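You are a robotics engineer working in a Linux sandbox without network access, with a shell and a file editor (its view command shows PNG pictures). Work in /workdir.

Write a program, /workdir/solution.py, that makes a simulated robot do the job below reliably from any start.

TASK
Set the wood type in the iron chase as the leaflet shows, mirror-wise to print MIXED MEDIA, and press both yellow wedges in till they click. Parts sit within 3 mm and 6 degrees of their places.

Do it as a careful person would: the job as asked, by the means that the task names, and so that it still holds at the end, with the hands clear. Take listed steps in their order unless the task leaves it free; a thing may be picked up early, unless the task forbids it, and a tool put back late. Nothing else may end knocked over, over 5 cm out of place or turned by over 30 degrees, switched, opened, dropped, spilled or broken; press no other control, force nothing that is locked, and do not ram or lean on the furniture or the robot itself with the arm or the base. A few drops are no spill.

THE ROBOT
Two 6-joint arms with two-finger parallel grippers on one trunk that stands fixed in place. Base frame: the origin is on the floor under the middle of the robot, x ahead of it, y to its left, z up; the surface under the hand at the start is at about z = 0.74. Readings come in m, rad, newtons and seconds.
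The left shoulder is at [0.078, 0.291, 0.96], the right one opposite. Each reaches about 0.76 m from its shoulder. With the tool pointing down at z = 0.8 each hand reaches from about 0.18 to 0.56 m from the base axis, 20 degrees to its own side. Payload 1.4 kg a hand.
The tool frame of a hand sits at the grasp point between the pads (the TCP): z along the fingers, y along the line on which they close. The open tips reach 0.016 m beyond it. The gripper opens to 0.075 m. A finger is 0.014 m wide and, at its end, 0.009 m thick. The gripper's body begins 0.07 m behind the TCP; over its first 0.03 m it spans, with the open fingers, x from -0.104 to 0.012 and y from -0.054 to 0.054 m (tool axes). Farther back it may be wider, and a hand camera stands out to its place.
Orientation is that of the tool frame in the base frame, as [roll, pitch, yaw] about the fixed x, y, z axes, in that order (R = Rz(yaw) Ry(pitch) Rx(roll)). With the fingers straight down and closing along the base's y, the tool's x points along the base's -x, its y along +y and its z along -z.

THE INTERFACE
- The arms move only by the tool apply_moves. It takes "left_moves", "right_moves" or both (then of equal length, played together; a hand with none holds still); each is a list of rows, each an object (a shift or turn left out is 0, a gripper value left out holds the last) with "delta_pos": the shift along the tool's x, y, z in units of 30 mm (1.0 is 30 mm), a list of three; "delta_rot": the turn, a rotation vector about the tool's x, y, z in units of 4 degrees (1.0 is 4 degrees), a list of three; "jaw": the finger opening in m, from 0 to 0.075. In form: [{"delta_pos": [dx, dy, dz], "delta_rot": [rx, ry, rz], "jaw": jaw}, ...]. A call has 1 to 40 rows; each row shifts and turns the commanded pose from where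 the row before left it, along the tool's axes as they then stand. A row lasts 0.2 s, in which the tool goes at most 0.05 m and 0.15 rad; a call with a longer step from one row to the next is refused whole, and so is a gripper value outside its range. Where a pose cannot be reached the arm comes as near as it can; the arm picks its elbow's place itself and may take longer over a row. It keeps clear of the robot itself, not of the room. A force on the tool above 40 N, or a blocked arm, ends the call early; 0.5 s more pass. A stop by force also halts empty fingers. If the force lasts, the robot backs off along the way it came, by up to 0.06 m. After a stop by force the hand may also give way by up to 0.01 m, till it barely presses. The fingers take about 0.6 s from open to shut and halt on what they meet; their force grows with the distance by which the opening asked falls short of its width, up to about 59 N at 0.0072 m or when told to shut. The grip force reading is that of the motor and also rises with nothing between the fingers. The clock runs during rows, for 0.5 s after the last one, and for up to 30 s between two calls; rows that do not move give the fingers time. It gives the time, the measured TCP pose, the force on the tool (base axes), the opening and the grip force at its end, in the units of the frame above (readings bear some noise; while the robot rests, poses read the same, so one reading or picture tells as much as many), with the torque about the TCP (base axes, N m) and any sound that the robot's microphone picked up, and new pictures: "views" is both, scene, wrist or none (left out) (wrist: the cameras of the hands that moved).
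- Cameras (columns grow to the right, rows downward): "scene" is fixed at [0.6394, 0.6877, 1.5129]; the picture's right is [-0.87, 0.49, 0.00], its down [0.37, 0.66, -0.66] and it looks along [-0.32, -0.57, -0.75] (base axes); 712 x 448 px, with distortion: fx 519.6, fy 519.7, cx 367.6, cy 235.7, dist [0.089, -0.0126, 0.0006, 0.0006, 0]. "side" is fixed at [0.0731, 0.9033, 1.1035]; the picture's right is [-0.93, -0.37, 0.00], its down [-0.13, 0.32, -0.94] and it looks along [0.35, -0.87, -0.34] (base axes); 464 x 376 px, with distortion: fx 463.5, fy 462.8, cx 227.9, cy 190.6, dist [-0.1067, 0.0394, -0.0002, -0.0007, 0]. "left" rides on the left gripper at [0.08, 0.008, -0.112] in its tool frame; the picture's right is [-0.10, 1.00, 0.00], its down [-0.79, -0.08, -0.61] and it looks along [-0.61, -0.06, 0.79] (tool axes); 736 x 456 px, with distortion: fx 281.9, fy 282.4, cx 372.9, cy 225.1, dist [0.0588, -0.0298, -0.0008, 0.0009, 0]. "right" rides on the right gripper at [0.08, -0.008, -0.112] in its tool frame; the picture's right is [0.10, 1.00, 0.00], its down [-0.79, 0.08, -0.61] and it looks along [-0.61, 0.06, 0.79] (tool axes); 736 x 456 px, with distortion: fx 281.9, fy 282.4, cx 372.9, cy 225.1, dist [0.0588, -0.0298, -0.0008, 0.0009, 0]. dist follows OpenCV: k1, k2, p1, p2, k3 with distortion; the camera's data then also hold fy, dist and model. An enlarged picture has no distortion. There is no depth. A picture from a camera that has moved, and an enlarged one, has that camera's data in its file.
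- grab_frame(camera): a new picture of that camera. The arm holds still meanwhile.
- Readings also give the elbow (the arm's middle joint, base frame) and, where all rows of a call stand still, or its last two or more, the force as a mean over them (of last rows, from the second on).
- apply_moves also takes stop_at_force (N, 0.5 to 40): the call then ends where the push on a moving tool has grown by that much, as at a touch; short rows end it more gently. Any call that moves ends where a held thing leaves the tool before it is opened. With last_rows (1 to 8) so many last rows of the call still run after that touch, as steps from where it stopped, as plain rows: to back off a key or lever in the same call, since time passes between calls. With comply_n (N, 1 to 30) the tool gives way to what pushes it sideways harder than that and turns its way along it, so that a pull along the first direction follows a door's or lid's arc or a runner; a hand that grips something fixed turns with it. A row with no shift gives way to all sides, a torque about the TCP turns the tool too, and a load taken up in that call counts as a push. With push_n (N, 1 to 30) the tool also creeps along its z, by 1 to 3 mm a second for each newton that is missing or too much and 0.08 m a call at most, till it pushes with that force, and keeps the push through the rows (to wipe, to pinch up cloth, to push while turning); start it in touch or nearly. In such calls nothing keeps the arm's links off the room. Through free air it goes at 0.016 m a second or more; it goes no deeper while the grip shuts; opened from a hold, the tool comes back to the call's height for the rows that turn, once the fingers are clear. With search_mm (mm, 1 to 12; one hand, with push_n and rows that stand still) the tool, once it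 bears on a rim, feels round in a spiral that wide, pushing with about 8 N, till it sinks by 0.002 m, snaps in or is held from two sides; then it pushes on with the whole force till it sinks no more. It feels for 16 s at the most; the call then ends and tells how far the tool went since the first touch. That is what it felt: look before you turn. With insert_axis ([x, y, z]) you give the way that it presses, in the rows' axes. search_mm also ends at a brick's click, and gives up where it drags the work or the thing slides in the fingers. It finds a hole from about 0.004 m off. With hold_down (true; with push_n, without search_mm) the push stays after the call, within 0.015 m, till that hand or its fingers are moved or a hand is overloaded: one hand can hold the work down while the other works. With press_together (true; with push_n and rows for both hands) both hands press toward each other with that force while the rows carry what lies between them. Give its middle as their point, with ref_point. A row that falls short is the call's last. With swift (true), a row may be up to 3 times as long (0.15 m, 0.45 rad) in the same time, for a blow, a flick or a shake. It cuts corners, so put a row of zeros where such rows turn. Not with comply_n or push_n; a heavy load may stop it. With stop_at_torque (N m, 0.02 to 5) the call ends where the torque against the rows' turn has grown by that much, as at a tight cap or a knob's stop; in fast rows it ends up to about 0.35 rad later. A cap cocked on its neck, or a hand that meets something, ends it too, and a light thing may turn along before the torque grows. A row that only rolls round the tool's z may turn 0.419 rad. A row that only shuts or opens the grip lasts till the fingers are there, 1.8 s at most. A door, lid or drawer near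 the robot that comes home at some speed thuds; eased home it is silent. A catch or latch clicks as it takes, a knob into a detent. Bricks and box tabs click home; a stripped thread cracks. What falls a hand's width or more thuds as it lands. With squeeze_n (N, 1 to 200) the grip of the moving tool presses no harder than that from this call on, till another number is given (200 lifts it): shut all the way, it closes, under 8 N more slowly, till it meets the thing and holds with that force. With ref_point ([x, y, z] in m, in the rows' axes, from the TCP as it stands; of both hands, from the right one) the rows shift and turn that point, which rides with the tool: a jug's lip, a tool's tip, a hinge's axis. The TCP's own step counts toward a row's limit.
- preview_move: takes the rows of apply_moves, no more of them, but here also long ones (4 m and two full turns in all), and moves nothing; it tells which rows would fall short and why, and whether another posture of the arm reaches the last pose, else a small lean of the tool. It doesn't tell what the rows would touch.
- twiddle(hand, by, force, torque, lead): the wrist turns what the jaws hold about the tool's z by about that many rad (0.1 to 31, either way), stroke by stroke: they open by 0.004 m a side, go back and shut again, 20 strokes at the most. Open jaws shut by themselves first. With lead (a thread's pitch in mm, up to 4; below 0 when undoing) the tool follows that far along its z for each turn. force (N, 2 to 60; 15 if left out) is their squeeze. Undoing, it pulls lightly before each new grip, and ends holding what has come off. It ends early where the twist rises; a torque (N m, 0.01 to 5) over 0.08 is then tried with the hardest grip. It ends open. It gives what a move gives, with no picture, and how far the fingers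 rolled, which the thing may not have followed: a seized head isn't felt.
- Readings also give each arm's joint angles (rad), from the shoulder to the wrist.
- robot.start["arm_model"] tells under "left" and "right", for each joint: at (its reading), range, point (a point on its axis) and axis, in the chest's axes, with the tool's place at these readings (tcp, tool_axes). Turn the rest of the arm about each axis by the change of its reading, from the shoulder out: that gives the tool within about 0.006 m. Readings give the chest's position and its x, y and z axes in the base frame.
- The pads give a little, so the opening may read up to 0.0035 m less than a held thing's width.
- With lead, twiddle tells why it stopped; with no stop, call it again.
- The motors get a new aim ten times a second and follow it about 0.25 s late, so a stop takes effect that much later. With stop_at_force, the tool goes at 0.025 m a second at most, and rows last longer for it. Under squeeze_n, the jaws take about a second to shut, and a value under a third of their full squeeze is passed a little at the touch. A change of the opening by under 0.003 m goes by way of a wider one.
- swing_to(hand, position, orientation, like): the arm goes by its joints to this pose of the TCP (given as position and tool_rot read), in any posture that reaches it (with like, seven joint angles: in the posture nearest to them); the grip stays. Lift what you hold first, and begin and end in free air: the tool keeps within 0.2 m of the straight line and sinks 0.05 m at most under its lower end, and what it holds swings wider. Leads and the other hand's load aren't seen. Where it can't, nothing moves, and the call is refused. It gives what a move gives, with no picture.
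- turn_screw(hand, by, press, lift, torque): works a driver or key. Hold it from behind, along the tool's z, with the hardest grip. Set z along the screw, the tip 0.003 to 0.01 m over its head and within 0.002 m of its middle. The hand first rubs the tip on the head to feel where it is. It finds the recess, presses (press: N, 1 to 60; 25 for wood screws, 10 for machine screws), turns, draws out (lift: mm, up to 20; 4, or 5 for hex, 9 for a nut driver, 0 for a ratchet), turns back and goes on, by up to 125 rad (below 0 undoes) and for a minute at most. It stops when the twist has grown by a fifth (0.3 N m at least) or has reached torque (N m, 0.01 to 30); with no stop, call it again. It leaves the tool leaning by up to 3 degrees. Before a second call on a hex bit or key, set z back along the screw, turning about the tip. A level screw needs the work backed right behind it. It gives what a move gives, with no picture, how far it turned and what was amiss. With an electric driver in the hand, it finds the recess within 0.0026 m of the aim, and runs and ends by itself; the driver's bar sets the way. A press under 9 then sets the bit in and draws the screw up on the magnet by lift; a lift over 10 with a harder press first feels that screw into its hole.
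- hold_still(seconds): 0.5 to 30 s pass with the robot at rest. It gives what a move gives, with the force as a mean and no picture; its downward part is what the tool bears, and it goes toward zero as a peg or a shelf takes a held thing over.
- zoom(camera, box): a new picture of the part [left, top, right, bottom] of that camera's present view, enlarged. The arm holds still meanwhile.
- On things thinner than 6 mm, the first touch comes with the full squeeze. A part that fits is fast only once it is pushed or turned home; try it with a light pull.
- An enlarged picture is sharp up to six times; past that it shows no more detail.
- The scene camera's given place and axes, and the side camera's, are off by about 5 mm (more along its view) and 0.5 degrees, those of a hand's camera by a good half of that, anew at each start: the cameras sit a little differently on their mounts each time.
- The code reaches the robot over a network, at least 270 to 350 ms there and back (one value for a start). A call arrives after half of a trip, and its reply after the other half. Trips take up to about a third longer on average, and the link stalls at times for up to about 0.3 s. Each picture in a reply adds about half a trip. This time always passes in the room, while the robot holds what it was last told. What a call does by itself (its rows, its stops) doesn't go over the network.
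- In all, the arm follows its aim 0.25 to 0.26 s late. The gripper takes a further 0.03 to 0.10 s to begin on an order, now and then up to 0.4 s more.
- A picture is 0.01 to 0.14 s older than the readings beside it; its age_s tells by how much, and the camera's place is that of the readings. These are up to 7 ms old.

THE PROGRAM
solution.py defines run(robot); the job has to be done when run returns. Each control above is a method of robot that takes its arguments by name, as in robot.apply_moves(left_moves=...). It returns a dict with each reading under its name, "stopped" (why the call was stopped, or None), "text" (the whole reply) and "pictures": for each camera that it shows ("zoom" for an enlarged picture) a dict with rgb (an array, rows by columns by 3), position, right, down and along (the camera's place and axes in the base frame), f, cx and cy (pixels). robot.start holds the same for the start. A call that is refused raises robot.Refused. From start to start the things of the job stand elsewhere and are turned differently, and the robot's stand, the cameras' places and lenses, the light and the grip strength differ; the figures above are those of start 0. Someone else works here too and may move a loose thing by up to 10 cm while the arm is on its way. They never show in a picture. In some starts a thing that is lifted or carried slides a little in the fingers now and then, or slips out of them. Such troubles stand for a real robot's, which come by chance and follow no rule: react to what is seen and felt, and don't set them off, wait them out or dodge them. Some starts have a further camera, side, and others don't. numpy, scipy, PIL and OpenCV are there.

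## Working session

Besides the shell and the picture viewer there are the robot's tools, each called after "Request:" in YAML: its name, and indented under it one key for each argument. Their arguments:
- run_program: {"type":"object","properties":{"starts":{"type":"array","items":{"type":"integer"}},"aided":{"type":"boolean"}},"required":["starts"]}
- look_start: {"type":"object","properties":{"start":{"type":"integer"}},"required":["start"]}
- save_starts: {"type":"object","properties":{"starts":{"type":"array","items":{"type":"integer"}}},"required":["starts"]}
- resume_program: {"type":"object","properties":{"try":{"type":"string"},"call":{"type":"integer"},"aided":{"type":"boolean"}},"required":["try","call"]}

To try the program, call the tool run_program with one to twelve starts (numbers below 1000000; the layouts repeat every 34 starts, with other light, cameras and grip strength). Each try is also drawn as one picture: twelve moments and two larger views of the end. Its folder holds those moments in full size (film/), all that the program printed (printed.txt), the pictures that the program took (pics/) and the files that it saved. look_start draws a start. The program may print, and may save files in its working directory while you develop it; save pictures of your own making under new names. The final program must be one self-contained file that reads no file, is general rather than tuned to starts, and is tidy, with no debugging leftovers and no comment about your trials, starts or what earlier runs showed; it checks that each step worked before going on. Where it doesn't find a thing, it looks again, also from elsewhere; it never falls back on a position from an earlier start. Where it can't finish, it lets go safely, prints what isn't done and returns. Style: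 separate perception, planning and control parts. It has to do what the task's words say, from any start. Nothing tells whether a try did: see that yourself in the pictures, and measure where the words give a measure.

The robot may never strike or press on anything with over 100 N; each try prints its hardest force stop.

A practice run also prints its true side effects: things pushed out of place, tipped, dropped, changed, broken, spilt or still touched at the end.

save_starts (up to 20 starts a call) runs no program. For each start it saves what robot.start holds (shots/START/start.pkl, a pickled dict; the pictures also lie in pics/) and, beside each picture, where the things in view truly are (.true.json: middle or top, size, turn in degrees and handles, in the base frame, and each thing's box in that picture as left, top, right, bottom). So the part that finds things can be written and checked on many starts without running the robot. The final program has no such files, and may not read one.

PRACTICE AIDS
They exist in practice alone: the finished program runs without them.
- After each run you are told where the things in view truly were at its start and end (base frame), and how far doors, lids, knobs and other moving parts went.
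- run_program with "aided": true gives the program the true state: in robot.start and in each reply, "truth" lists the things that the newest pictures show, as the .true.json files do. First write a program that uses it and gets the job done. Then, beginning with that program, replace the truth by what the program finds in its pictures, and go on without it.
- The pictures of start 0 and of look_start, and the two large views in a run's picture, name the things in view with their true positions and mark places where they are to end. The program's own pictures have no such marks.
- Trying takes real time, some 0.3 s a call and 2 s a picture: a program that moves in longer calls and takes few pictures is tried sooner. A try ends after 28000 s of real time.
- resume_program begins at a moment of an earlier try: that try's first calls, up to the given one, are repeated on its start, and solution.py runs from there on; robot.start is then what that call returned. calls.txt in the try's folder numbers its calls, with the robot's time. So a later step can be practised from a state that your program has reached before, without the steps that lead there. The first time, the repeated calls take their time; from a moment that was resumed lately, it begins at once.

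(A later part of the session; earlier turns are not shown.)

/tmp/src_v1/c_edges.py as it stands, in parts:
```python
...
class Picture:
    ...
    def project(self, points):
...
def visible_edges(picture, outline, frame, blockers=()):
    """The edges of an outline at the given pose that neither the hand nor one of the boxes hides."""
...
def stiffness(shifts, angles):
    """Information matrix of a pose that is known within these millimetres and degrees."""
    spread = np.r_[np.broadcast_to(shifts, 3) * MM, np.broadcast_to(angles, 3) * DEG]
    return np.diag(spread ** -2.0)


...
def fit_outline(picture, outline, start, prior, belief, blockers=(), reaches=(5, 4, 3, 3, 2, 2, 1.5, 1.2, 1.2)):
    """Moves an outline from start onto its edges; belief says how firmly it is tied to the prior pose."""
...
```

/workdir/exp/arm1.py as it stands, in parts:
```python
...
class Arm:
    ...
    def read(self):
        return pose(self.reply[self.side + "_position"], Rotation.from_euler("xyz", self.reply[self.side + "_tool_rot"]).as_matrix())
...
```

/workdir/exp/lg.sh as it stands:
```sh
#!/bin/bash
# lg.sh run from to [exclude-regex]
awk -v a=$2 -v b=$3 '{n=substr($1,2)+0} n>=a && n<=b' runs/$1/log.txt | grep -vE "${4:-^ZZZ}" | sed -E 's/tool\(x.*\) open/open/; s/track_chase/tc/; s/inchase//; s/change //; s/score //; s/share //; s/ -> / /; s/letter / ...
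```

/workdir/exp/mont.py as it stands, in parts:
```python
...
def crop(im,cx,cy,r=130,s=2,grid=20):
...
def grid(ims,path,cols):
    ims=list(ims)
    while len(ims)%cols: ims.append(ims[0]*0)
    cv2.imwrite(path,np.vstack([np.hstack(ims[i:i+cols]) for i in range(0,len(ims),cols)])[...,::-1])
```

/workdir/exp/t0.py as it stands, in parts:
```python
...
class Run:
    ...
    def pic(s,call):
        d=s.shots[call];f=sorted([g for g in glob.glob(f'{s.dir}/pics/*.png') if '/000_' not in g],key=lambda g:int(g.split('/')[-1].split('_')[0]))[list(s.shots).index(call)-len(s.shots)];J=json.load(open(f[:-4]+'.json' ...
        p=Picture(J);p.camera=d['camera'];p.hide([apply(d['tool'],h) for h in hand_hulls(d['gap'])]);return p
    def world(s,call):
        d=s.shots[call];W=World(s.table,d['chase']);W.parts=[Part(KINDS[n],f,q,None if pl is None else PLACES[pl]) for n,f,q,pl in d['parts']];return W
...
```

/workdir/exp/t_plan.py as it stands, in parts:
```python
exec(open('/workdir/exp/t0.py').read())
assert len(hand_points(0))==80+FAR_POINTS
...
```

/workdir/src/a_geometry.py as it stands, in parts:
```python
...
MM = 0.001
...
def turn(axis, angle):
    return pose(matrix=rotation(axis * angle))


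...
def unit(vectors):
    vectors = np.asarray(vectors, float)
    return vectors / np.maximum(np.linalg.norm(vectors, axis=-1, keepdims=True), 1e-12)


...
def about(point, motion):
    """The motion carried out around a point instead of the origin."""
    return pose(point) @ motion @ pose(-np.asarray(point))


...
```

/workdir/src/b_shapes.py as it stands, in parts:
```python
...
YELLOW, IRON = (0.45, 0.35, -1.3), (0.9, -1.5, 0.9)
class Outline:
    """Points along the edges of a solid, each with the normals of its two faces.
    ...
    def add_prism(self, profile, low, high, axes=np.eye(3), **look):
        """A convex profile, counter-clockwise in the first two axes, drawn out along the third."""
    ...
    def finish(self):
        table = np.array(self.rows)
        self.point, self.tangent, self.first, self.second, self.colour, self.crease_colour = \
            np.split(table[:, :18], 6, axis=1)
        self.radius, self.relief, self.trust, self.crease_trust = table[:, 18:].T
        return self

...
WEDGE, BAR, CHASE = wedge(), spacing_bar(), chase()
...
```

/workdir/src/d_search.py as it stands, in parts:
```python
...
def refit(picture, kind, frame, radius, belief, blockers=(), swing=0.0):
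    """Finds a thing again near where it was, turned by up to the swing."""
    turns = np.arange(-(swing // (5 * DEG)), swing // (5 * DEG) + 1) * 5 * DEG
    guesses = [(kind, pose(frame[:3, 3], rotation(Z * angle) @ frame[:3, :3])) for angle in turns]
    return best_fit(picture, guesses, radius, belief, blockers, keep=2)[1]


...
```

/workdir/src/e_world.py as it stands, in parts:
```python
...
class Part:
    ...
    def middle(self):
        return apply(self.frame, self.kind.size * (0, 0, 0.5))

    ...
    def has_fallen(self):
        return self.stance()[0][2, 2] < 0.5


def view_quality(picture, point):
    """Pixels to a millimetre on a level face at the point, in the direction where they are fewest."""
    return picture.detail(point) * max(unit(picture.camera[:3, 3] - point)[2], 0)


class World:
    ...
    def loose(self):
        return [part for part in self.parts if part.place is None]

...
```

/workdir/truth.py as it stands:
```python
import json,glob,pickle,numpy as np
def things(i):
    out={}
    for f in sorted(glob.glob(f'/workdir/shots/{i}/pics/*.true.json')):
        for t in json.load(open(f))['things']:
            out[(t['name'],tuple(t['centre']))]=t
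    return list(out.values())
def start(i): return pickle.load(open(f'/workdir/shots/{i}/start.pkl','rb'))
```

View /workdir/pics/a.png

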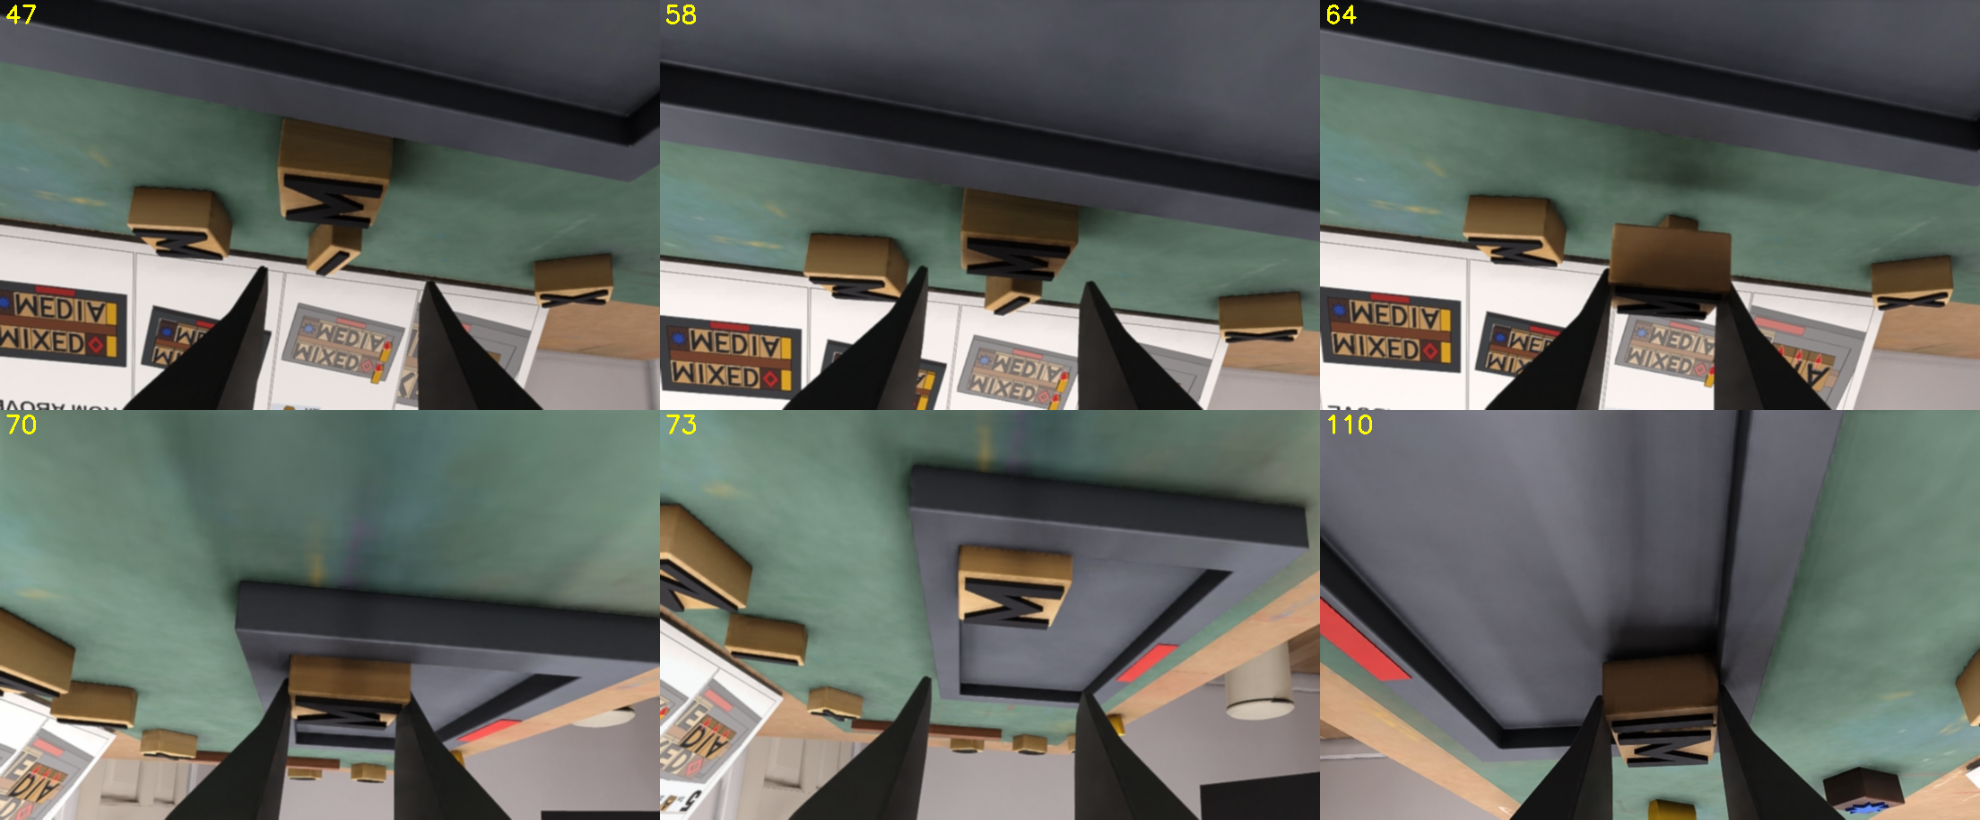

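```bash
cd /workdir; W=200 exp/lg.sh 017_start17 165 215 'ms (E|I|M|X|D|A|blue|red|wedge|SET)|fit_chase' | head -70; echo; W=200 exp/lg.sh 017_start18 200 240 'ms (E|I|M|X|D|A|blue|red|wedge|SET)|fit_chase' | head -60
```

```text
#165 move l 17 gap 38.8 F [-6.6, 4.0, 3.2]
#166 fit_held 0.93 0.81 [-0.1 -0 0.1 -0 -0 0.1]
#166 tc True [2.5 -1 -0.1 0.4 -0 -0.3] red diamond (-59.6 29.2 5.4 | -2.2 2.0 y0.5) TRUE(-59.0 30.0 5.5 | tilt 2 y1)
#166 let_go
#167 move l 3 gap 53.6 F [-1.1, 1.6, 0.1]
#168 move l 4 gap 53.6 F [-3.5, 1.9, -1.1]
#169 tc True [-1.2 0.3 1.2 -0.2 0.1 -0 ]
#169 ms SET X 0.88 0.88 [0.6 -0 -0.2 0 -0 -0.1]
#169 ms SET I 0.97 0.41 [-1.3 0.1 0.1 0.1 0.3 0.4]
#169 ms SET E 0.87 0.90 [-1.2 -0.1 -0.6 -0.3 1.8 -0.3]
#169 ms SET D 0.77 0.89 [1.2 0.4 0.3 0.5 -3.8 0.5]
#169 ms SET red diamond 0.88 1.00 [-0.1 -0.1 -1 1.6 -0.7 -0.6]
#169 inspect red diamond (-59.7 29.1 4.4 | -0.6 1.3 y0) TRUE(-59.0 29.0 5.5 | tilt 0 y0) place [-58.6 30.1]
#169 advance ==== 6 bar cpu 134
#169 plan_move bar left cost 4.3 pitch -5 open 34 (638.5 101.2 739.0 | -2.2 -1.2 y86.8) to (482.9 262.8 746.0 | 0.0 0 y1.2)
#169 take bar
#169 route vias 1
#170 move l 31 gap 33.6 F [3.0, -1.2, -0.5]
#171 ms bar 0.99 0.64 [2.7 6.3 2.9 1.5 1 -0.7]
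#172 move l 4 gap 33.6 F [-7.0, 2.0, 1.1]
#172 settle True [-0.8 -0.2 -1.6 0.4 -0.2 0.2]
#173 ms bar 0.96 0.89 [0.6 0.1 0.3 0 0.4 -0.1]
#174 move l 4 gap 33.7 F [-8.3, 2.4, 2.2]
#175 move l 4 gap 33.6 F [-8.4, 2.4, 5.7]
#176 move l 3 gap 33.7 F [-1.2, 0.3, 5.2]
#176 settle False [3.4 -0.9 8.9 -0.6 -0.6 -0.1]
#177 move l 3 gap 33.7 F [-5.8, 0.8, 1.4]
#178 move l 4 gap 33.6 F [-0.7, 0.7, -1.8]
#178 !! Setback the fingers do not get around the bar
#178 advance ==== 6 bar cpu 138
#178 plan_move bar left cost 4.6 pitch +14 open 34 (632.2 104.8 742.0 | -0.7 0.1 y86.0) to (482.9 262.8 746.0 | 0.0 0 y-178.8)
#178 take bar
#178 route vias 1
#179 move l 32 gap 33.6 F [4.8, -1.4, 0.9]
#180 ms bar 0.98 0.89 [-14.1 -4.2 -1.9 -3 1.1 -0.4]
#180 !! Setback the bar lies otherwise than thought
#180 advance ==== 6 bar cpu 143
#180 plan_move bar left cost 4.5 pitch +14 open 34 (635.4 90.4 740.2 | -3.7 1.2 y85.5) to (482.9 262.8 746.0 | 0.0 0 y-178.8)
#180 take bar
#181 move l 2 gap 33.6 F [9.2, -3.6, -1.0]
#182 ms bar 0.97 0.85 [-5.6 -1.4 -0.7 -0.9 -0.1 -0 ]
#183 move l 3 gap 33.7 F [0.2, -0.6, 3.8]
#184 move l 2 gap 33.6 F [2.4, -0.6, 7.4]
#185 move l 2 gap 33.6 F [2.9, -1.5, 6.4]
#185 settle False [2.5 -0.7 7.9 -0.2 -0.8 0.2]
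#186 ms bar 0.96 0.77 [-0.7 -0 -1.2 -0.6 -0.5 0.1]
#187 move l 7 gap 33.7 F [-0.9, 0.7, 12.9]
#188 move l 6 gap 33.9 F [-6.0, 1.6, 14.8]
#189 move l 6 gap 33.9 F [-8.5, 3.7, 15.1]
#189 settle False [5.6 -0.9 22.2 0 -1.8 0.8]
#190 move l 3 gap 33.6 F [-2.5, 0.4, 3.8]
#191 move l 4 gap 33.6 F [-2.5, 0.2, -1.6]
#191 !! Setback the fingers do not get around the bar
#191 advance ==== 6 bar cpu 148
#191 plan_move bar left cost 4.7 pitch +0 open 34 (636.5 83.9 738.5 | -5.2 0.6 y85.6) to (482.9 262.8 746.0 | 0.0 0 y21.2)
#191 take bar
#191 route vias 2
#192 move l 34 gap 33.6 F [0.9, 0.0, 0.8]
#193 move l 3 gap 33.6 F [-0.2, -0.1, -2.1]
#194 move l 2 gap 33.6 F [-0.4, 1.0, -1.0]
#195 ms bar 0.99 0.78 [15.8 -14.8 3.3 3.3 -0.5 2.3]
#195 !! Setback the bar lies otherwise than thought
#195 advance ==== 6 bar cpu 153
#195 plan_move bar left cost 4.9 pitch -5 open 34 (652.1 98.7 743.0 | -1.9 0.3 y88.0) to (482.9 262.8 746.0 | 0.0 0 y41.2)
#195 take bar
#195 route vias 1
#196 move l 4 gap 33.6 F [-8.1, 2.0, -0.4]
#197 ms bar 0.99 0.55 [-2.1 1.9 -1.7 0.8 -0.1 -0.1]
#198 move l 4 gap 33.6 F [-7.2, 2.0, 0.2]
#198 settle True [-1.1 1.7 -3 0 0.5 0.1]

#200 move l 3 gap 53.8 F [-3.6, -0.2, 0.1]
#201 move l 4 gap 53.8 F [-0.7, -0.3, -2.6]
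#202 tc True [-2.8 0.6 1.2 -0.2 0.2 0.2]
#202 ms SET E 0.89 0.88 [-1.3 0.1 -0.3 0.1 2.4 0 ]
#202 ms SET D 0.88 0.85 [-0.7 0.1 0.6 0.5 -0.1 0.3]
#202 ms SET red diamond 0.87 1.00 [1.6 -0.1 -3 -1.9 -0.7 -0.7]
#202 ms SET I 0.83 0.82 [-0.1 0.4 -0.3 0.2 1.4 -0.3]
#202 ms SET X 0.88 0.88 [0.2 0.4 0.3 0.2 0.6 -0.1]
#202 inspect red diamond (-60.5 29.3 5.5 | 0.1 -1.0 y179.8) TRUE(-60.5 28.9 5.5 | tilt 0 y180) place [-58.6 30.1]
#202 advance ==== 6 bar cpu 149
#202 plan_move bar left cost 4.1 pitch +0 open 34 (638.6 369.3 742.0 | 2.9 0.1 y-86.1) to (510.0 327.8 746.0 | 0.0 0 y-39.7)
#202 take bar
#202 route vias 1
#203 move l 9 gap 33.9 F [-8.2, -0.5, 0.4]
#204 ms bar 0.96 0.67 [-6.7 -4.1 -3 1.5 -0.5 0 ]
#205 move l 5 gap 33.9 F [4.1, -1.4, 3.8]
#205 settle True [-1.8 0.7 0.2 0.2 0.3 0.1]
#206 ms bar 0.91 0.88 [-4.3 -1.5 5.3 -3.3 0.5 0.1]
#207 move l 4 gap 34.0 F [-6.9, -3.0, 4.4]
#208 move l 3 gap 34.0 F [-7.7, -2.7, 8.0]
#209 move l 3 gap 34.1 F [-8.9, -3.0, 8.7]
#209 settle False [0.6 -2.2 7.9 -0.2 0.1 -0.1]
#210 move l 3 gap 33.6 F [-5.5, -2.0, 5.9]
#211 move l 4 gap 33.5 F [2.0, -0.4, -2.4]
#211 !! Setback the fingers do not get around the bar
#211 advance ==== 6 bar cpu 153
#211 plan_move bar left cost 4.2 pitch +0 open 34 (632.1 379.9 743.9 | 1.2 0.1 y-86.0) to (544.6 397.9 746.0 | 0.0 0 y-99.7)
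#211 take bar
#211 route vias 1
#212 move l 32 gap 33.5 F [3.9, 0.3, 0.3]
#213 move l 3 gap 33.5 F [4.1, 1.6, -1.4]
#214 move l 2 gap 33.5 F [9.8, 2.0, -0.4]
#215 ms bar 0.95 0.76 [-0.9 3.5 2.8 0 -0.2 -0.4]
#216 move l 4 gap 33.5 F [-0.2, -0.7, 0.7]
#216 settle True [-0.7 0.2 1.7 -0.2 -0.2 -0.1]
#217 ms bar 0.92 0.77 [-2.9 -1.5 -1.3 -0.3 0.1 0.3]
#218 move l 5 gap 33.5 F [0.3, -0.7, 4.3]
#219 move l 3 gap 33.6 F [-3.8, -1.6, 4.8]
#220 move l 3 gap 33.6 F [-3.6, -0.5, 5.4]
#220 settle False [1.6 0.6 7.4 -0.3 -0.4 -0 ]
#221 move l 3 gap 33.5 F [-5.7, -1.7, 0.4]
#222 move l 4 gap 33.5 F [3.1, 1.6, -2.8]
#222 !! Setback the fingers do not get around the bar
#222 advance ==== 6 bar cpu 157
#222 plan_move bar left cost 4.5 pitch +19 open 34 (633.8 383.9 745.6 | 0.9 0.1 y-86.1) to (510.0 327.8 746.0 | 0.0 0 y140.3)
#222 take bar
#223 move l 5 gap 33.5 F [8.2, 0.7, -1.2]
#224 ms bar 0.92 0.74 [0.3 1.8 1.3 0.4 -0.5 -0.5]
#225 move l 3 gap 33.5 F [5.1, 0.2, 1.1]
#225 settle True [-0 1.8 -0.5 0.4 -0 0.3]
#226 ms bar 0.91 0.80 [-1.9 -1 -1.1 -0.1 0.2 0.3]
#227 move l 5 gap 33.6 F [0.3, -0.6, 6.8]
#228 move l 3 gap 34.0 F [0.4, -0.8, 8.1]
#229 move l 3 gap 34.1 F [-1.5, -1.0, 8.5]
#229 settle False [-0.6 0.1 7.5 0.1 0.2 -0.1]
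#230 move l 3 gap 33.7 F [-4.0, -0.1, 4.3]
#231 move l 4 gap 33.7 F [5.3, 0.1, 0.1]
#231 !! Setback the fingers do not get around the bar
#231 advance ==== 6 bar cpu 163
#231 plan_move bar left cost 4.5 pitch +19 open 34 (634.4 385.5 745.8 | 1.1 -0.2 y-86.3) to (510.0 327.8 746.0 | 0.0 0 y-39.7)
```

```bash
cd /workdir; export OMP_NUM_THREADS=1 OPENBLAS_NUM_THREADS=1; rm -f pics/a.png; cat > /tmp/v.py <<'E'
exec(open('/workdir/exp/t0.py').read())
ims=[]
for r,cs in (('017_start17',(171,173,186)),('017_start18',(204,206,226))):
  R=Run(r)
  for c in cs:
    p=R.pic(c); im=np.clip(255*(p.rgb/255)**.8,0,255).astype(np.uint8)
    cv2.putText(im,r[-2:]+' '+str(c),(5,25),0,.9,(255,255,0),2)
    ims.append(cv2.resize(im,(660,410)))
grid(ims,'/workdir/pics/a.png',3)
E
python3 /tmp/v.py; python3 - <<'E'
import sys; sys.path.insert(0,'/workdir')
from truth import things
for s in (17,18,4):
    for t in things(s):
        if 'bar' in t['name'] or 'leaf' in t['name'] or 'mat' in t['name'] or 'stand' in t['name']: print(s,{k:v for k,v in t.items() if k!='box'})
E
```

```text
17 {'name': 'spacing bar', 'centre': [0.633, 0.09, 0.752], 'size': [0.186, 0.018, 0.013], 'yaw': 85.0, 'tilt': 0, 'foot_top_z': [0.746, 0.759]}
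18 {'name': 'spacing bar', 'centre': [0.638, 0.373, 0.752], 'size': [0.186, 0.018, 0.013], 'yaw': 93.0, 'tilt': 0, 'foot_top_z': [0.746, 0.759]}
4 {'name': 'spacing bar', 'centre': [0.589, 0.131, 0.752], 'size': [0.186, 0.018, 0.013], 'yaw': -91.0, 'tilt': 0, 'foot_top_z': [0.746, 0.759]}
```

View /workdir/pics/a.png

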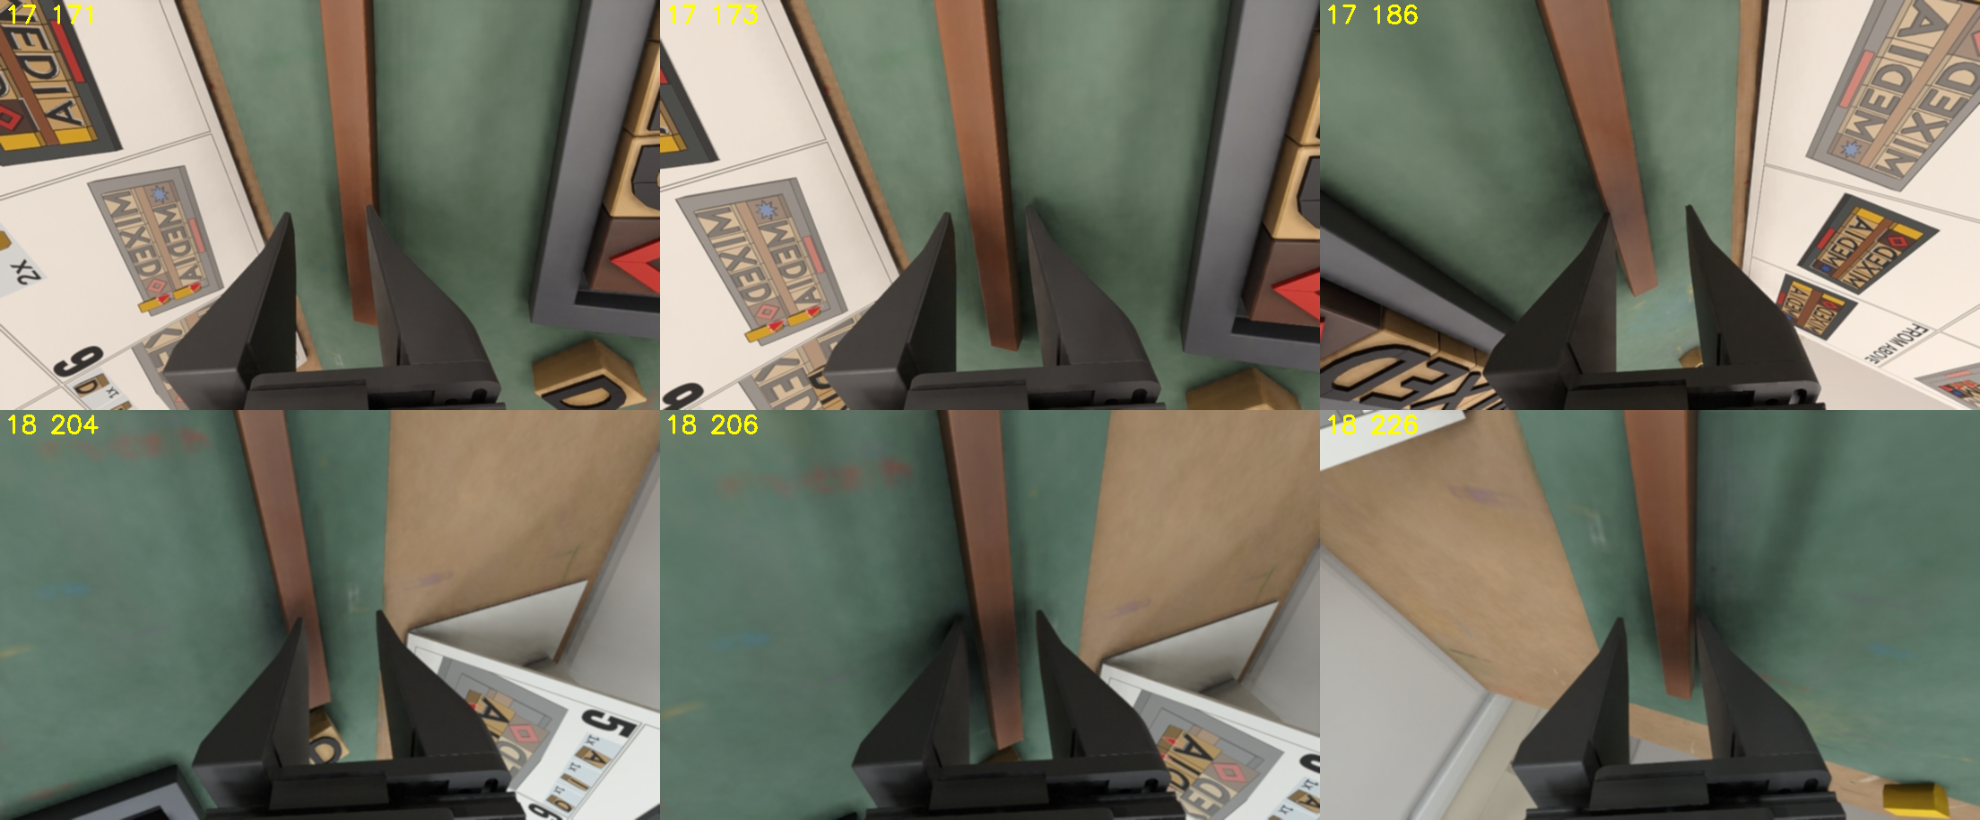

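```bash
cd /workdir; grep -E 'plan_move|!!|let_go|forget|admit|PLACE' runs/017_start16/log.txt | grep -v 'let_go' | sed -E 's/plan_move -> //; s/letter //; s/yellow //; s/ +/ /g; s/-0\. /0/g' | cut -c1-190 | awk 'NR<=22 || /wedge/' | head -60; python3 - <<'E'
import sys; sys.path.insert(0,'/workdir')
from truth import things
for s in range(20):
    print(s,[(t['tilt'],t['foot_top_z'][0]) for t in things(s) if t['tilt'] or t['foot_top_z'][0]>0.7465])
E
```

```text
#25 admit -> A score 0.84 share 1.00 (371.1 264.9 735.1 | 3.3 -9.0 y-106.5) ADDED
#25 admit -> X score 0.93 share 1.00 (363.1 365.7 742.9 | 0.1 0.6 y101.5) ADDED
#25 admit -> D score 0.79 share 1.00 (387.3 161.5 738.7 | -0.7 -1.7 y-79.1) ADDED
#25 admit -> M score 0.80 share 1.00 (330.4 118.4 742.3 | -19.3 -1.4 y87.2) ADDED
#25 admit -> red diamond score 0.84 share 1.00 (332.0 -95.1 744.1 | -11.0 0.8 y101.9) ADDED
#25 admit -> wedge score 0.91 share 1.00 (319.7 -190.1 746.0 | 0.8 87.9 y-63.8) ADDED
#25 admit -> I score 0.92 share 0.93 (392.7 -372.7 742.7 | 1.2 0.1 y116.8) ADDED
#25 admit -> blue star score 0.85 share 0.66 (572.0 -358.2 744.5 | -0.7 0.1 y150.8) ADDED
#28 admit -> spacing bar score 0.95 share 0.68 (569.1 -16.5 740.7 | 3.4 -2.2 y-82.4) ADDED
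#32 admit -> E score 0.80 share 0.63 (643.7 86.2 743.1 | 0.3 1.0 y177.6) ADDED
#32 admit -> E score 0.87 share 1.00 (597.7 -152.4 745.5 | 0.0 -0.0 y141.2) ADDED
#35 admit -> I score 0.92 share 1.00 (600.7 -264.2 743.3 | -0.5 0.2 y16.4) ADDED
#37 forget -> wedge inchase(200.2 -122.6 2.7 | 0.5 87.4 y35.9) TRUE(188.0 -129.0 -8.5 | tilt 90 y37)
#37 admit -> M score 0.75 share 0.66 (301.4 -174.4 764.8 | 89.9 -0.1 y49.0) ADDED
#44 admit -> D score 0.91 share 1.00 (568.5 314.2 743.0 | -0.3 -0.2 y-177.2) ADDED
#44 admit -> wedge score 0.94 share 0.72 (477.2 229.5 745.4 | 1.2 0.1 y32.3) ADDED
#50 M right cost 1.4 pitch +55 tool(x[0. 0.6 -0.8] y[1. 0. 0.]) open 52 (301.4 -174.4 764.8 | 89.9 -0.1 y49.0) to (377.2 -168.0 750.2 | 12.0 -0.0 y32.2)
#53 forget -> M inchase(181.3 -140.8 20.4 | 89.7 -0.3 y137.1) TRUE(-106.0 -103.0 -0.5 | tilt 17 y173)
#53 admit -> wedge score 0.86 share 1.00 (320.0 -185.8 752.7 | 1.5 87.7 y-81.9) ADDED
#53 !! Setback what seemed a M is something else
#57 forget -> wedge inchase(192.6 -121.1 3.0 | 0.1 88.7 y44.3) TRUE(188.0 -129.0 -8.5 | tilt 90 y37)
#70 admit -> M score 0.87 share 1.00 (566.5 249.5 742.9 | 0.3 -0.6 y-144.2) ADDED
#395 wedge left cost 0.8 pitch +10 tool(x[-1. 0. -0.2] y[0. 1. 0.]) open 54 (480.7 226.2 743.1 | -0.8 3.2 y30.9) DIRECT
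#457 admit -> wedge score 0.87 share 1.00 (322.3 -188.3 751.0 | -1.9 87.7 y81.3) ADDED
#457 wedge right cost 2.6 pitch -90 tool(x[0. 01.] y[0. -1. -0.]) open 54 (322.3 -188.3 751.0 | -1.9 87.7 y81.3) to (383.3 -160.6 754.0 | 0.0 90.0 y0.0)
#474 wedge right cost 2.5 pitch +0 tool(x[0. -1. -0.] y[0. 0. -1.]) open 37 (379.5 -164.1 751.0 | -0.2 89.4 y85.6) to (383.3 -160.6 754.0 | 0.0 90.0 y0.0)
#489 wedge right cost 2.5 pitch -90 tool(x[0. 01.] y[0. -1. -0.]) open 54 (380.3 -159.9 749.7 | -0.1 86.1 y-120.2) to (383.3 -160.6 754.0 | 0.0 90.0 y0.0)
#505 wedge right cost 2.5 pitch +0 tool(x[0. -1. -0.] y[0. 0. -1.]) open 37 (382.3 -161.8 751.0 | -0.6 89.1 y101.6) to (383.3 -160.6 754.0 | 0.0 90.0 y0.0)
#520 wedge right cost 2.5 pitch +0 tool(x[0. -1. -0.] y[0. 0. -1.]) open 37 (381.4 -159.5 751.4 | -0.5 88.4 y80.7) to (383.3 -160.6 754.0 | 0.0 90.0 y0.0)
#535 wedge right cost 2.5 pitch +0 tool(x[0. -1. -0.] y[0. 0. -1.]) open 37 (382.7 -161.2 749.8 | -0.0 85.9 y-119.4) to (383.3 -160.6 754.0 | 0.0 90.0 y0.0)
#550 wedge right cost 2.5 pitch +0 tool(x[0. -1. -0.] y[0. 0. -1.]) open 37 (381.1 -160.1 749.8 | -0.1 86.0 y-120.1) to (383.3 -160.6 754.0 | 0.0 90.0 y0.0)
#565 wedge right cost 2.5 pitch -90 tool(x[0. 01.] y[0. -1. -0.]) open 54 (379.9 -160.1 750.1 | -0.1 86.0 y-119.6) to (383.3 -160.6 754.0 | 0.0 90.0 y0.0)
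#580 wedge right cost 2.5 pitch +0 tool(x[0. -1. -0.] y[0. 0. -1.]) open 37 (382.3 -161.9 751.0 | -0.3 89.2 y87.4) to (383.3 -160.6 754.0 | 0.0 90.0 y0.0)
#595 wedge right cost 2.5 pitch +0 tool(x[0. -1. -0.] y[0. 0. -1.]) open 37 (381.3 -160.6 751.2 | -0.3 88.1 y72.1) to (383.3 -160.6 754.0 | 0.0 90.0 y0.0)
#610 wedge right cost 2.5 pitch -90 tool(x[0. 01.] y[0. -1. -0.]) open 54 (380.1 -160.1 751.1 | -0.3 88.3 y73.9) to (383.3 -160.6 754.0 | 0.0 90.0 y0.0)
#625 wedge right cost 2.5 pitch +0 tool(x[0. -1. -0.] y[0. 0. -1.]) open 37 (382.6 -162.4 750.9 | -0.3 89.3 y91.9) to (383.3 -160.6 754.0 | 0.0 90.0 y0.0)
#640 wedge right cost 2.5 pitch +0 tool(x[0. -1. -0.] y[0. 0. -1.]) open 37 (381.0 -160.2 749.8 | 0.0 85.9 y-118.6) to (383.3 -160.6 754.0 | 0.0 90.0 y0.0)
#655 wedge right cost 2.5 pitch -90 tool(x[0. 01.] y[0. -1. -0.]) open 54 (381.2 -161.7 750.0 | -0.1 85.7 y-120.1) to (383.3 -160.6 754.0 | 0.0 90.0 y0.0)
#670 wedge right cost 2.5 pitch +0 tool(x[0. -1. -0.] y[0. 0. -1.]) open 37 (381.0 -162.3 750.7 | -0.2 89.3 y78.7) to (383.3 -160.6 754.0 | 0.0 90.0 y0.0)
#685 wedge right cost 2.5 pitch +0 tool(x[0. -1. -0.] y[0. 0. -1.]) open 37 (381.6 -159.8 751.1 | -0.3 88.5 y74.8) to (383.3 -160.6 754.0 | 0.0 90.0 y0.0)
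#700 wedge right cost 2.5 pitch +0 tool(x[0. -1. -0.] y[0. 0. -1.]) open 37 (381.5 -161.4 749.8 | -0.1 85.7 y-119.7) to (383.3 -160.6 754.0 | 0.0 90.0 y0.0)
#715 wedge right cost 2.5 pitch +0 tool(x[0. -1. -0.] y[0. 0. -1.]) open 37 (379.1 -160.0 751.3 | -0.5 87.6 y74.2) to (383.3 -160.6 754.0 | 0.0 90.0 y0.0)
#730 wedge right cost 2.5 pitch -90 tool(x[0. 01.] y[0. -1. -0.]) open 54 (378.8 -159.6 751.4 | -0.5 88.2 y76.8) to (383.3 -160.6 754.0 | 0.0 90.0 y0.0)
#745 wedge right cost 2.5 pitch +0 tool(x[0. -1. -0.] y[0. 0. -1.]) open 37 (382.0 -162.8 751.2 | -0.3 89.2 y82.0) to (383.3 -160.6 754.0 | 0.0 90.0 y0.0)
#760 wedge right cost 2.5 pitch +0 tool(x[0. -1. -0.] y[0. 0. -1.]) open 37 (380.1 -160.8 751.4 | -0.3 87.8 y70.5) to (383.3 -160.6 754.0 | 0.0 90.0 y0.0)
#775 wedge right cost 2.5 pitch -90 tool(x[0. 01.] y[0. -1. -0.]) open 54 (380.8 -161.1 749.8 | -0.1 86.1 y-120.2) to (383.3 -160.6 754.0 | 0.0 90.0 y0.0)
#790 wedge right cost 2.5 pitch +0 tool(x[0. -1. -0.] y[0. 0. -1.]) open 37 (382.8 -161.6 750.8 | -0.2 89.3 y80.3) to (383.3 -160.6 754.0 | 0.0 90.0 y0.0)
0 [(8, 0.74), (11, 0.74), (12, 0.74)]
1 [(12, 0.74), (12, 0.74)]
2 [(17, 0.74), (13, 0.74), (13, 0.74)]
3 [(13, 0.74)]
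4 []
5 [(17, 0.74), (17, 0.74)]
6 []
7 [(14, 0.74), (8, 0.74)]
8 [(9, 0.74), (11, 0.74), (13, 0.74)]
9 [(10, 0.74), (13, 0.74), (10, 0.74)]
10 [(9, 0.74), (13, 0.74)]
11 [(14, 0.74), (13, 0.74), (10, 0.74), (17, 0.74)]
12 [(14, 0.74), (9, 0.74), (14, 0.74)]
13 [(11, 0.74), (8, 0.74)]
14 [(10, 0.74)]
15 [(14, 0.74), (12, 0.74)]
16 [(17, 0.74), (13, 0.74), (90, 0.74)]
17 [(10, 0.74), (8, 0.74)]
18 [(18, 0.739), (10, 0.74)]
19 [(11, 0.74)]
```

```bash
cd /workdir; export OMP_NUM_THREADS=1 OPENBLAS_NUM_THREADS=1; rm -f pics/a.png; cat > /tmp/v.py <<'E'
exec(open('/workdir/exp/t0.py').read())
ims=[]
R=Run('017_start16')
cs=[c for c in R.shots if 457<=c<=520]
print(cs)
for c in cs[:18]:
    p=R.pic(c);W=R.world(c);q=[q for q in W.loose() if q.kind is WEDGE]
    im=np.clip(255*(p.rgb/255)**.7,0,255).astype(np.uint8)
    px=p.project(q[0].middle()) if q else (368,228)
    px=np.clip(px,(100,100),(636,356))
    o=crop(im,*px,r=110,s=1,grid=1000); o=cv2.resize(o,(330,330),interpolation=cv2.INTER_CUBIC)
    cv2.putText(o,str(c),(5,25),0,.8,(255,255,0),2)
    ims.append(o)
grid(ims,'/workdir/pics/a.png',6)
E
python3 /tmp/v.py
```

```text
[457, 459, 461, 467, 469, 474, 476, 478, 482, 484, 489, 491, 493, 498, 500, 505, 507, 509, 513, 515, 520]
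```

View /workdir/pics/a.png

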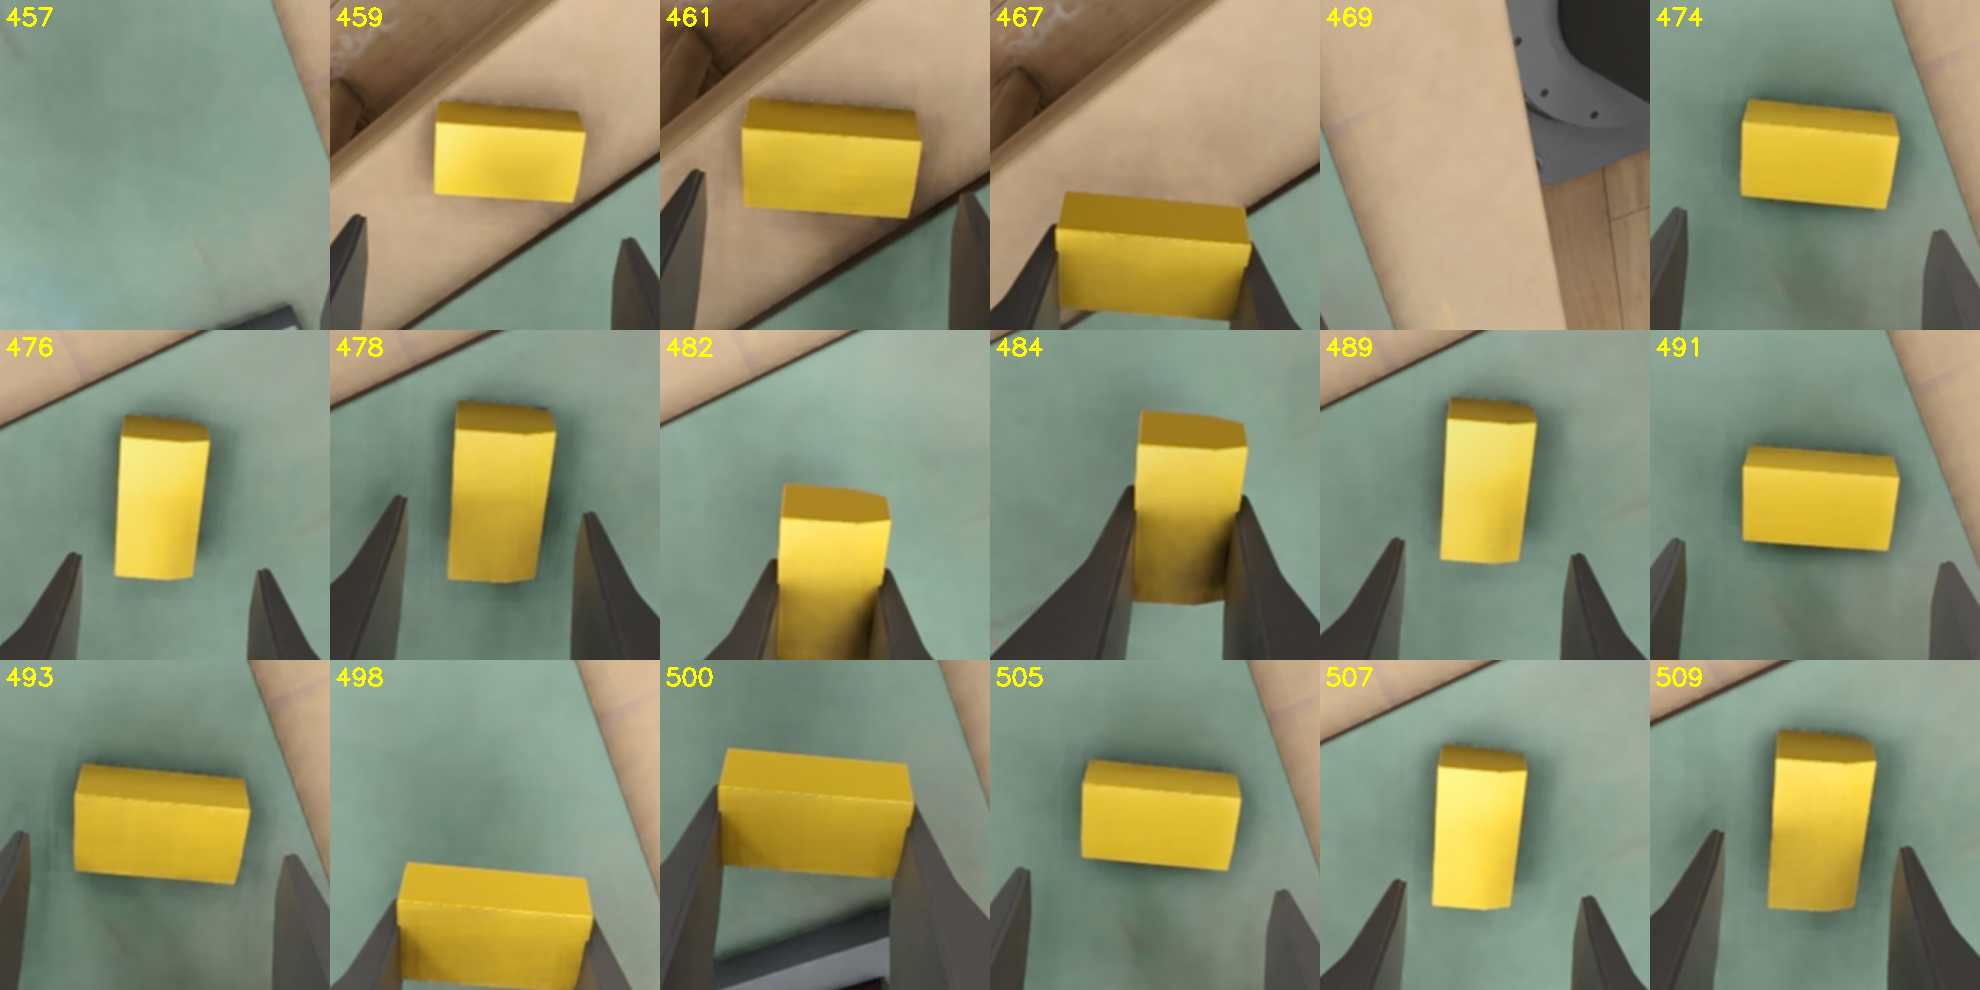

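```bash
cd /workdir; export OMP_NUM_THREADS=1 OPENBLAS_NUM_THREADS=1; cat > /tmp/v.py <<'E'
exec(open('/workdir/exp/t0.py').read())
def wedge2(ct):
    outline = Outline()
    outline.add_prism([(5.3, 0), (8, 7.2), (8, 21), (-8, 21), (-8, 7.2), (-5.3, 0)], -19, 19, np.array([X, Z, -Y]), colour=YELLOW, crease_trust=ct, step=1.5)
    return outline.finish()
o=WEDGE.outline; print(np.unique(np.round(o.crease_trust,2)))
for name,lo,hi in (('017_start16',30,62),('017_start16',457,540),('017_start0',330,600)):
  R=Run(name);cs=[c for c in R.shots if lo<=c<=hi]
  for c,n in zip(cs,cs[1:]):
    if not R.shots[n]['parts']: continue
    p=R.pic(c);W=R.world(n);q=[q for q in W.loose() if q.kind is WEDGE and q.has_fallen()]
    if not q or view_quality(p,q[0].middle())<1: continue
    f=q[0].frame; e=visible_edges(p,WEDGE.outline,f)
    if e.share<.5: continue
    a=refit(p,WEDGE,f,8*MM,stiffness(5,4)); a=fit_outline(p,WEDGE.outline,a.frame,a.frame,stiffness(5,4))
    g=a.frame@about((0,0,.0105),turn(Y,np.pi)); b=fit_outline(p,WEDGE.outline,g,g,stiffness(5,4))
    ray=unit(p.camera[:3,3]-q[0].middle())@f[:3,:3]
    if a.score>.5: print(name[-2:],c,'along %.2f'%abs(ray[1]),'gap %.0f'%(R.shots[c]['gap']*1e3),'%.2f %.2f'%(a.score,b.score), 'z',np.round(f[:2,2],1))
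E
python3 /tmp/v.py
```

```text
[0.  0.4 0.6]
16 53 along 0.05 gap 52 0.87 0.86 z [-0.8  0.7]
16 55 along 0.27 gap 75 0.94 0.78 z [-0.8  0.7]
16 457 along 0.13 gap 75 0.87 0.78 z [-0.7  0.7]
16 459 along 0.07 gap 54 0.88 0.73 z [-0.8  0.7]
16 461 along 0.02 gap 54 0.93 0.73 z [-0.8  0.7]
16 467 along 0.03 gap 37 0.95 0.82 z [-0.8  0.7]
16 474 along 0.03 gap 52 0.94 0.77 z [-0.5 -0.9]
16 476 along 0.42 gap 36 0.83 0.71 z [-0.5 -0.9]
16 478 along 0.49 gap 36 0.91 0.78 z [-0.5 -0.9]
16 482 along 0.52 gap 20 0.91 0.69 z [-0.5 -0.9]
16 489 along 0.41 gap 35 0.87 0.77 z [-0.5 -0.9]
16 491 along 0.02 gap 54 0.94 0.77 z [-0.5 -0.9]
16 493 along 0.03 gap 54 0.94 0.76 z [-0.5 -0.9]
16 498 along 0.03 gap 37 0.90 0.83 z [-0.5 -0.9]
16 505 along 0.01 gap 51 0.95 0.77 z [-0.5 -0.9]
16 507 along 0.43 gap 36 0.83 0.71 z [-0.5 -0.9]
16 509 along 0.48 gap 36 0.92 0.76 z [-0.5 -0.9]
16 513 along 0.52 gap 20 0.91 0.67 z [-0.5 -0.9]
16 520 along 0.42 gap 35 0.83 0.72 z [-0.5 -0.9]
16 522 along 0.43 gap 37 0.84 0.73 z [-0.5 -0.9]
16 524 along 0.48 gap 37 0.90 0.77 z [-0.5 -0.9]
16 528 along 0.52 gap 20 0.91 0.69 z [-0.5 -0.9]
16 535 along 0.41 gap 34 0.87 0.76 z [-0.5 -0.9]
16 537 along 0.42 gap 36 0.89 0.73 z [-0.5 -0.9]
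t0 331 along 0.06 gap 36 0.85 0.73 z [-0.1  0.7]
t0 333 along 0.05 gap 36 0.54 0.51 z [ 0.5 -0.8]
t0 338 along 0.03 gap 51 0.89 0.84 z [ 0.5 -0.8]
t0 340 along 0.04 gap 54 0.96 0.93 z [ 0.5 -0.8]
t0 342 along 0.05 gap 54 0.97 0.90 z [ 0.5 -0.8]
t0 346 along 0.05 gap 37 0.98 0.97 z [ 0.5 -0.8]
t0 353 along 0.24 gap 75 0.89 0.78 z [-0.8  0.6]
t0 355 along 0.42 gap 37 0.94 0.77 z [-0.8  0.6]
t0 357 along 0.48 gap 37 0.91 0.73 z [-0.8  0.6]
t0 367 along 0.44 gap 37 0.89 0.76 z [-0.8  0.6]
t0 369 along 0.52 gap 37 0.89 0.71 z [-0.8  0.6]
t0 374 along 0.54 gap 20 0.94 0.66 z [-0.8  0.6]
t0 381 along 0.46 gap 35 0.92 0.77 z [-0.1 -1. ]
t0 384 along 0.04 gap 54 0.93 0.77 z [-0.1 -1. ]
t0 386 along 0.05 gap 54 0.93 0.74 z [-0.1 -1. ]
t0 391 along 0.05 gap 37 0.93 0.84 z [-0.1 -1. ]
t0 398 along 0.04 gap 52 0.94 0.77 z [-0.5 -0.9]
t0 400 along 0.42 gap 37 0.95 0.81 z [-0.5 -0.9]
t0 402 along 0.48 gap 37 0.91 0.75 z [-0.5 -0.9]
t0 406 along 0.27 gap 20 0.69 0.61 z [-0.5 -0.9]
t0 413 along 0.41 gap 35 0.95 0.81 z [-0.1 -1. ]
t0 415 along 0.42 gap 36 0.89 0.76 z [-0.1 -1. ]
t0 417 along 0.48 gap 36 0.93 0.78 z [-0.1 -1. ]
t0 421 along 0.52 gap 20 0.92 0.68 z [-0.1 -1. ]
t0 428 along 0.41 gap 35 0.96 0.81 z [-0.2 -1. ]
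t0 430 along 0.42 gap 37 0.90 0.77 z [-0.1 -1. ]
t0 432 along 0.49 gap 37 0.92 0.77 z [-0.1 -1. ]
t0 436 along 0.52 gap 20 0.94 0.69 z [-0.1 -1. ]
t0 443 along 0.42 gap 35 0.90 0.80 z [-0.1 -1. ]
t0 445 along 0.41 gap 36 0.95 0.82 z [-0.1 -1. ]
t0 447 along 0.47 gap 36 0.92 0.75 z [-0.1 -1. ]
t0 451 along 0.26 gap 19 0.71 0.62 z [-0.1 -1. ]
t0 458 along 0.42 gap 35 0.95 0.83 z [-0.1 -1. ]
t0 460 along 0.42 gap 37 0.89 0.76 z [-0.1 -1. ]
t0 462 along 0.48 gap 37 0.94 0.79 z [-0.1 -1. ]
t0 467 along 0.53 gap 20 0.94 0.69 z [-0.1 -1. ]
t0 474 along 0.18 gap 35 0.90 0.86 z [-0.1 -1. ]
t0 476 along 0.44 gap 36 0.89 0.75 z [-0.1 -1. ]
t0 478 along 0.48 gap 36 0.95 0.77 z [-0.1 -1. ]
t0 482 along 0.52 gap 20 0.94 0.71 z [-0.1 -1. ]
t0 489 along 0.41 gap 35 0.89 0.77 z [-0.1 -1. ]
t0 491 along 0.04 gap 54 0.93 0.77 z [-0.1 -1. ]
t0 493 along 0.05 gap 54 0.92 0.74 z [-0.1 -1. ]
t0 497 along 0.05 gap 36 0.93 0.84 z [-0.1 -1. ]
t0 504 along 0.03 gap 52 0.95 0.77 z [-0.1 -1. ]
t0 506 along 0.40 gap 37 0.93 0.81 z [-0.1 -1. ]
t0 508 along 0.48 gap 37 0.91 0.73 z [-0.1 -1. ]
t0 519 along 0.42 gap 35 0.91 0.81 z [-0.1 -1. ]
t0 521 along 0.42 gap 37 0.95 0.82 z [-0.1 -1. ]
t0 523 along 0.47 gap 37 0.90 0.75 z [-0.1 -1. ]
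t0 527 along 0.07 gap 20 0.71 0.63 z [-0.1 -1. ]
t0 534 along 0.42 gap 35 0.94 0.81 z [-0.1 -1. ]
t0 536 along 0.42 gap 37 0.89 0.76 z [-0.1 -1. ]
t0 538 along 0.48 gap 37 0.93 0.77 z [-0.1 -1. ]
t0 542 along 0.52 gap 20 0.94 0.71 z [-0.1 -1. ]
t0 549 along 0.41 gap 35 0.92 0.79 z [-0.1 -1. ]
t0 551 along 0.42 gap 37 0.89 0.75 z [-0.1 -1. ]
t0 553 along 0.48 gap 37 0.94 0.78 z [-0.1 -1. ]
t0 557 along 0.52 gap 20 0.94 0.71 z [-0.1 -1. ]
t0 564 along 0.41 gap 35 0.91 0.79 z [-0.1 -1. ]
t0 566 along 0.03 gap 54 0.93 0.76 z [-0.1 -1. ]
t0 568 along 0.04 gap 54 0.93 0.74 z [-0.1 -1. ]
t0 572 along 0.05 gap 36 0.93 0.83 z [-0.1 -1. ]
t0 579 along 0.04 gap 52 0.93 0.77 z [ 0.2 -1. ]
t0 581 along 0.05 gap 54 0.97 0.92 z [ 0.2 -1. ]
t0 583 along 0.05 gap 54 0.96 0.89 z [ 0.2 -1. ]
t0 587 along 0.05 gap 37 0.98 0.97 z [ 0.2 -1. ]
```

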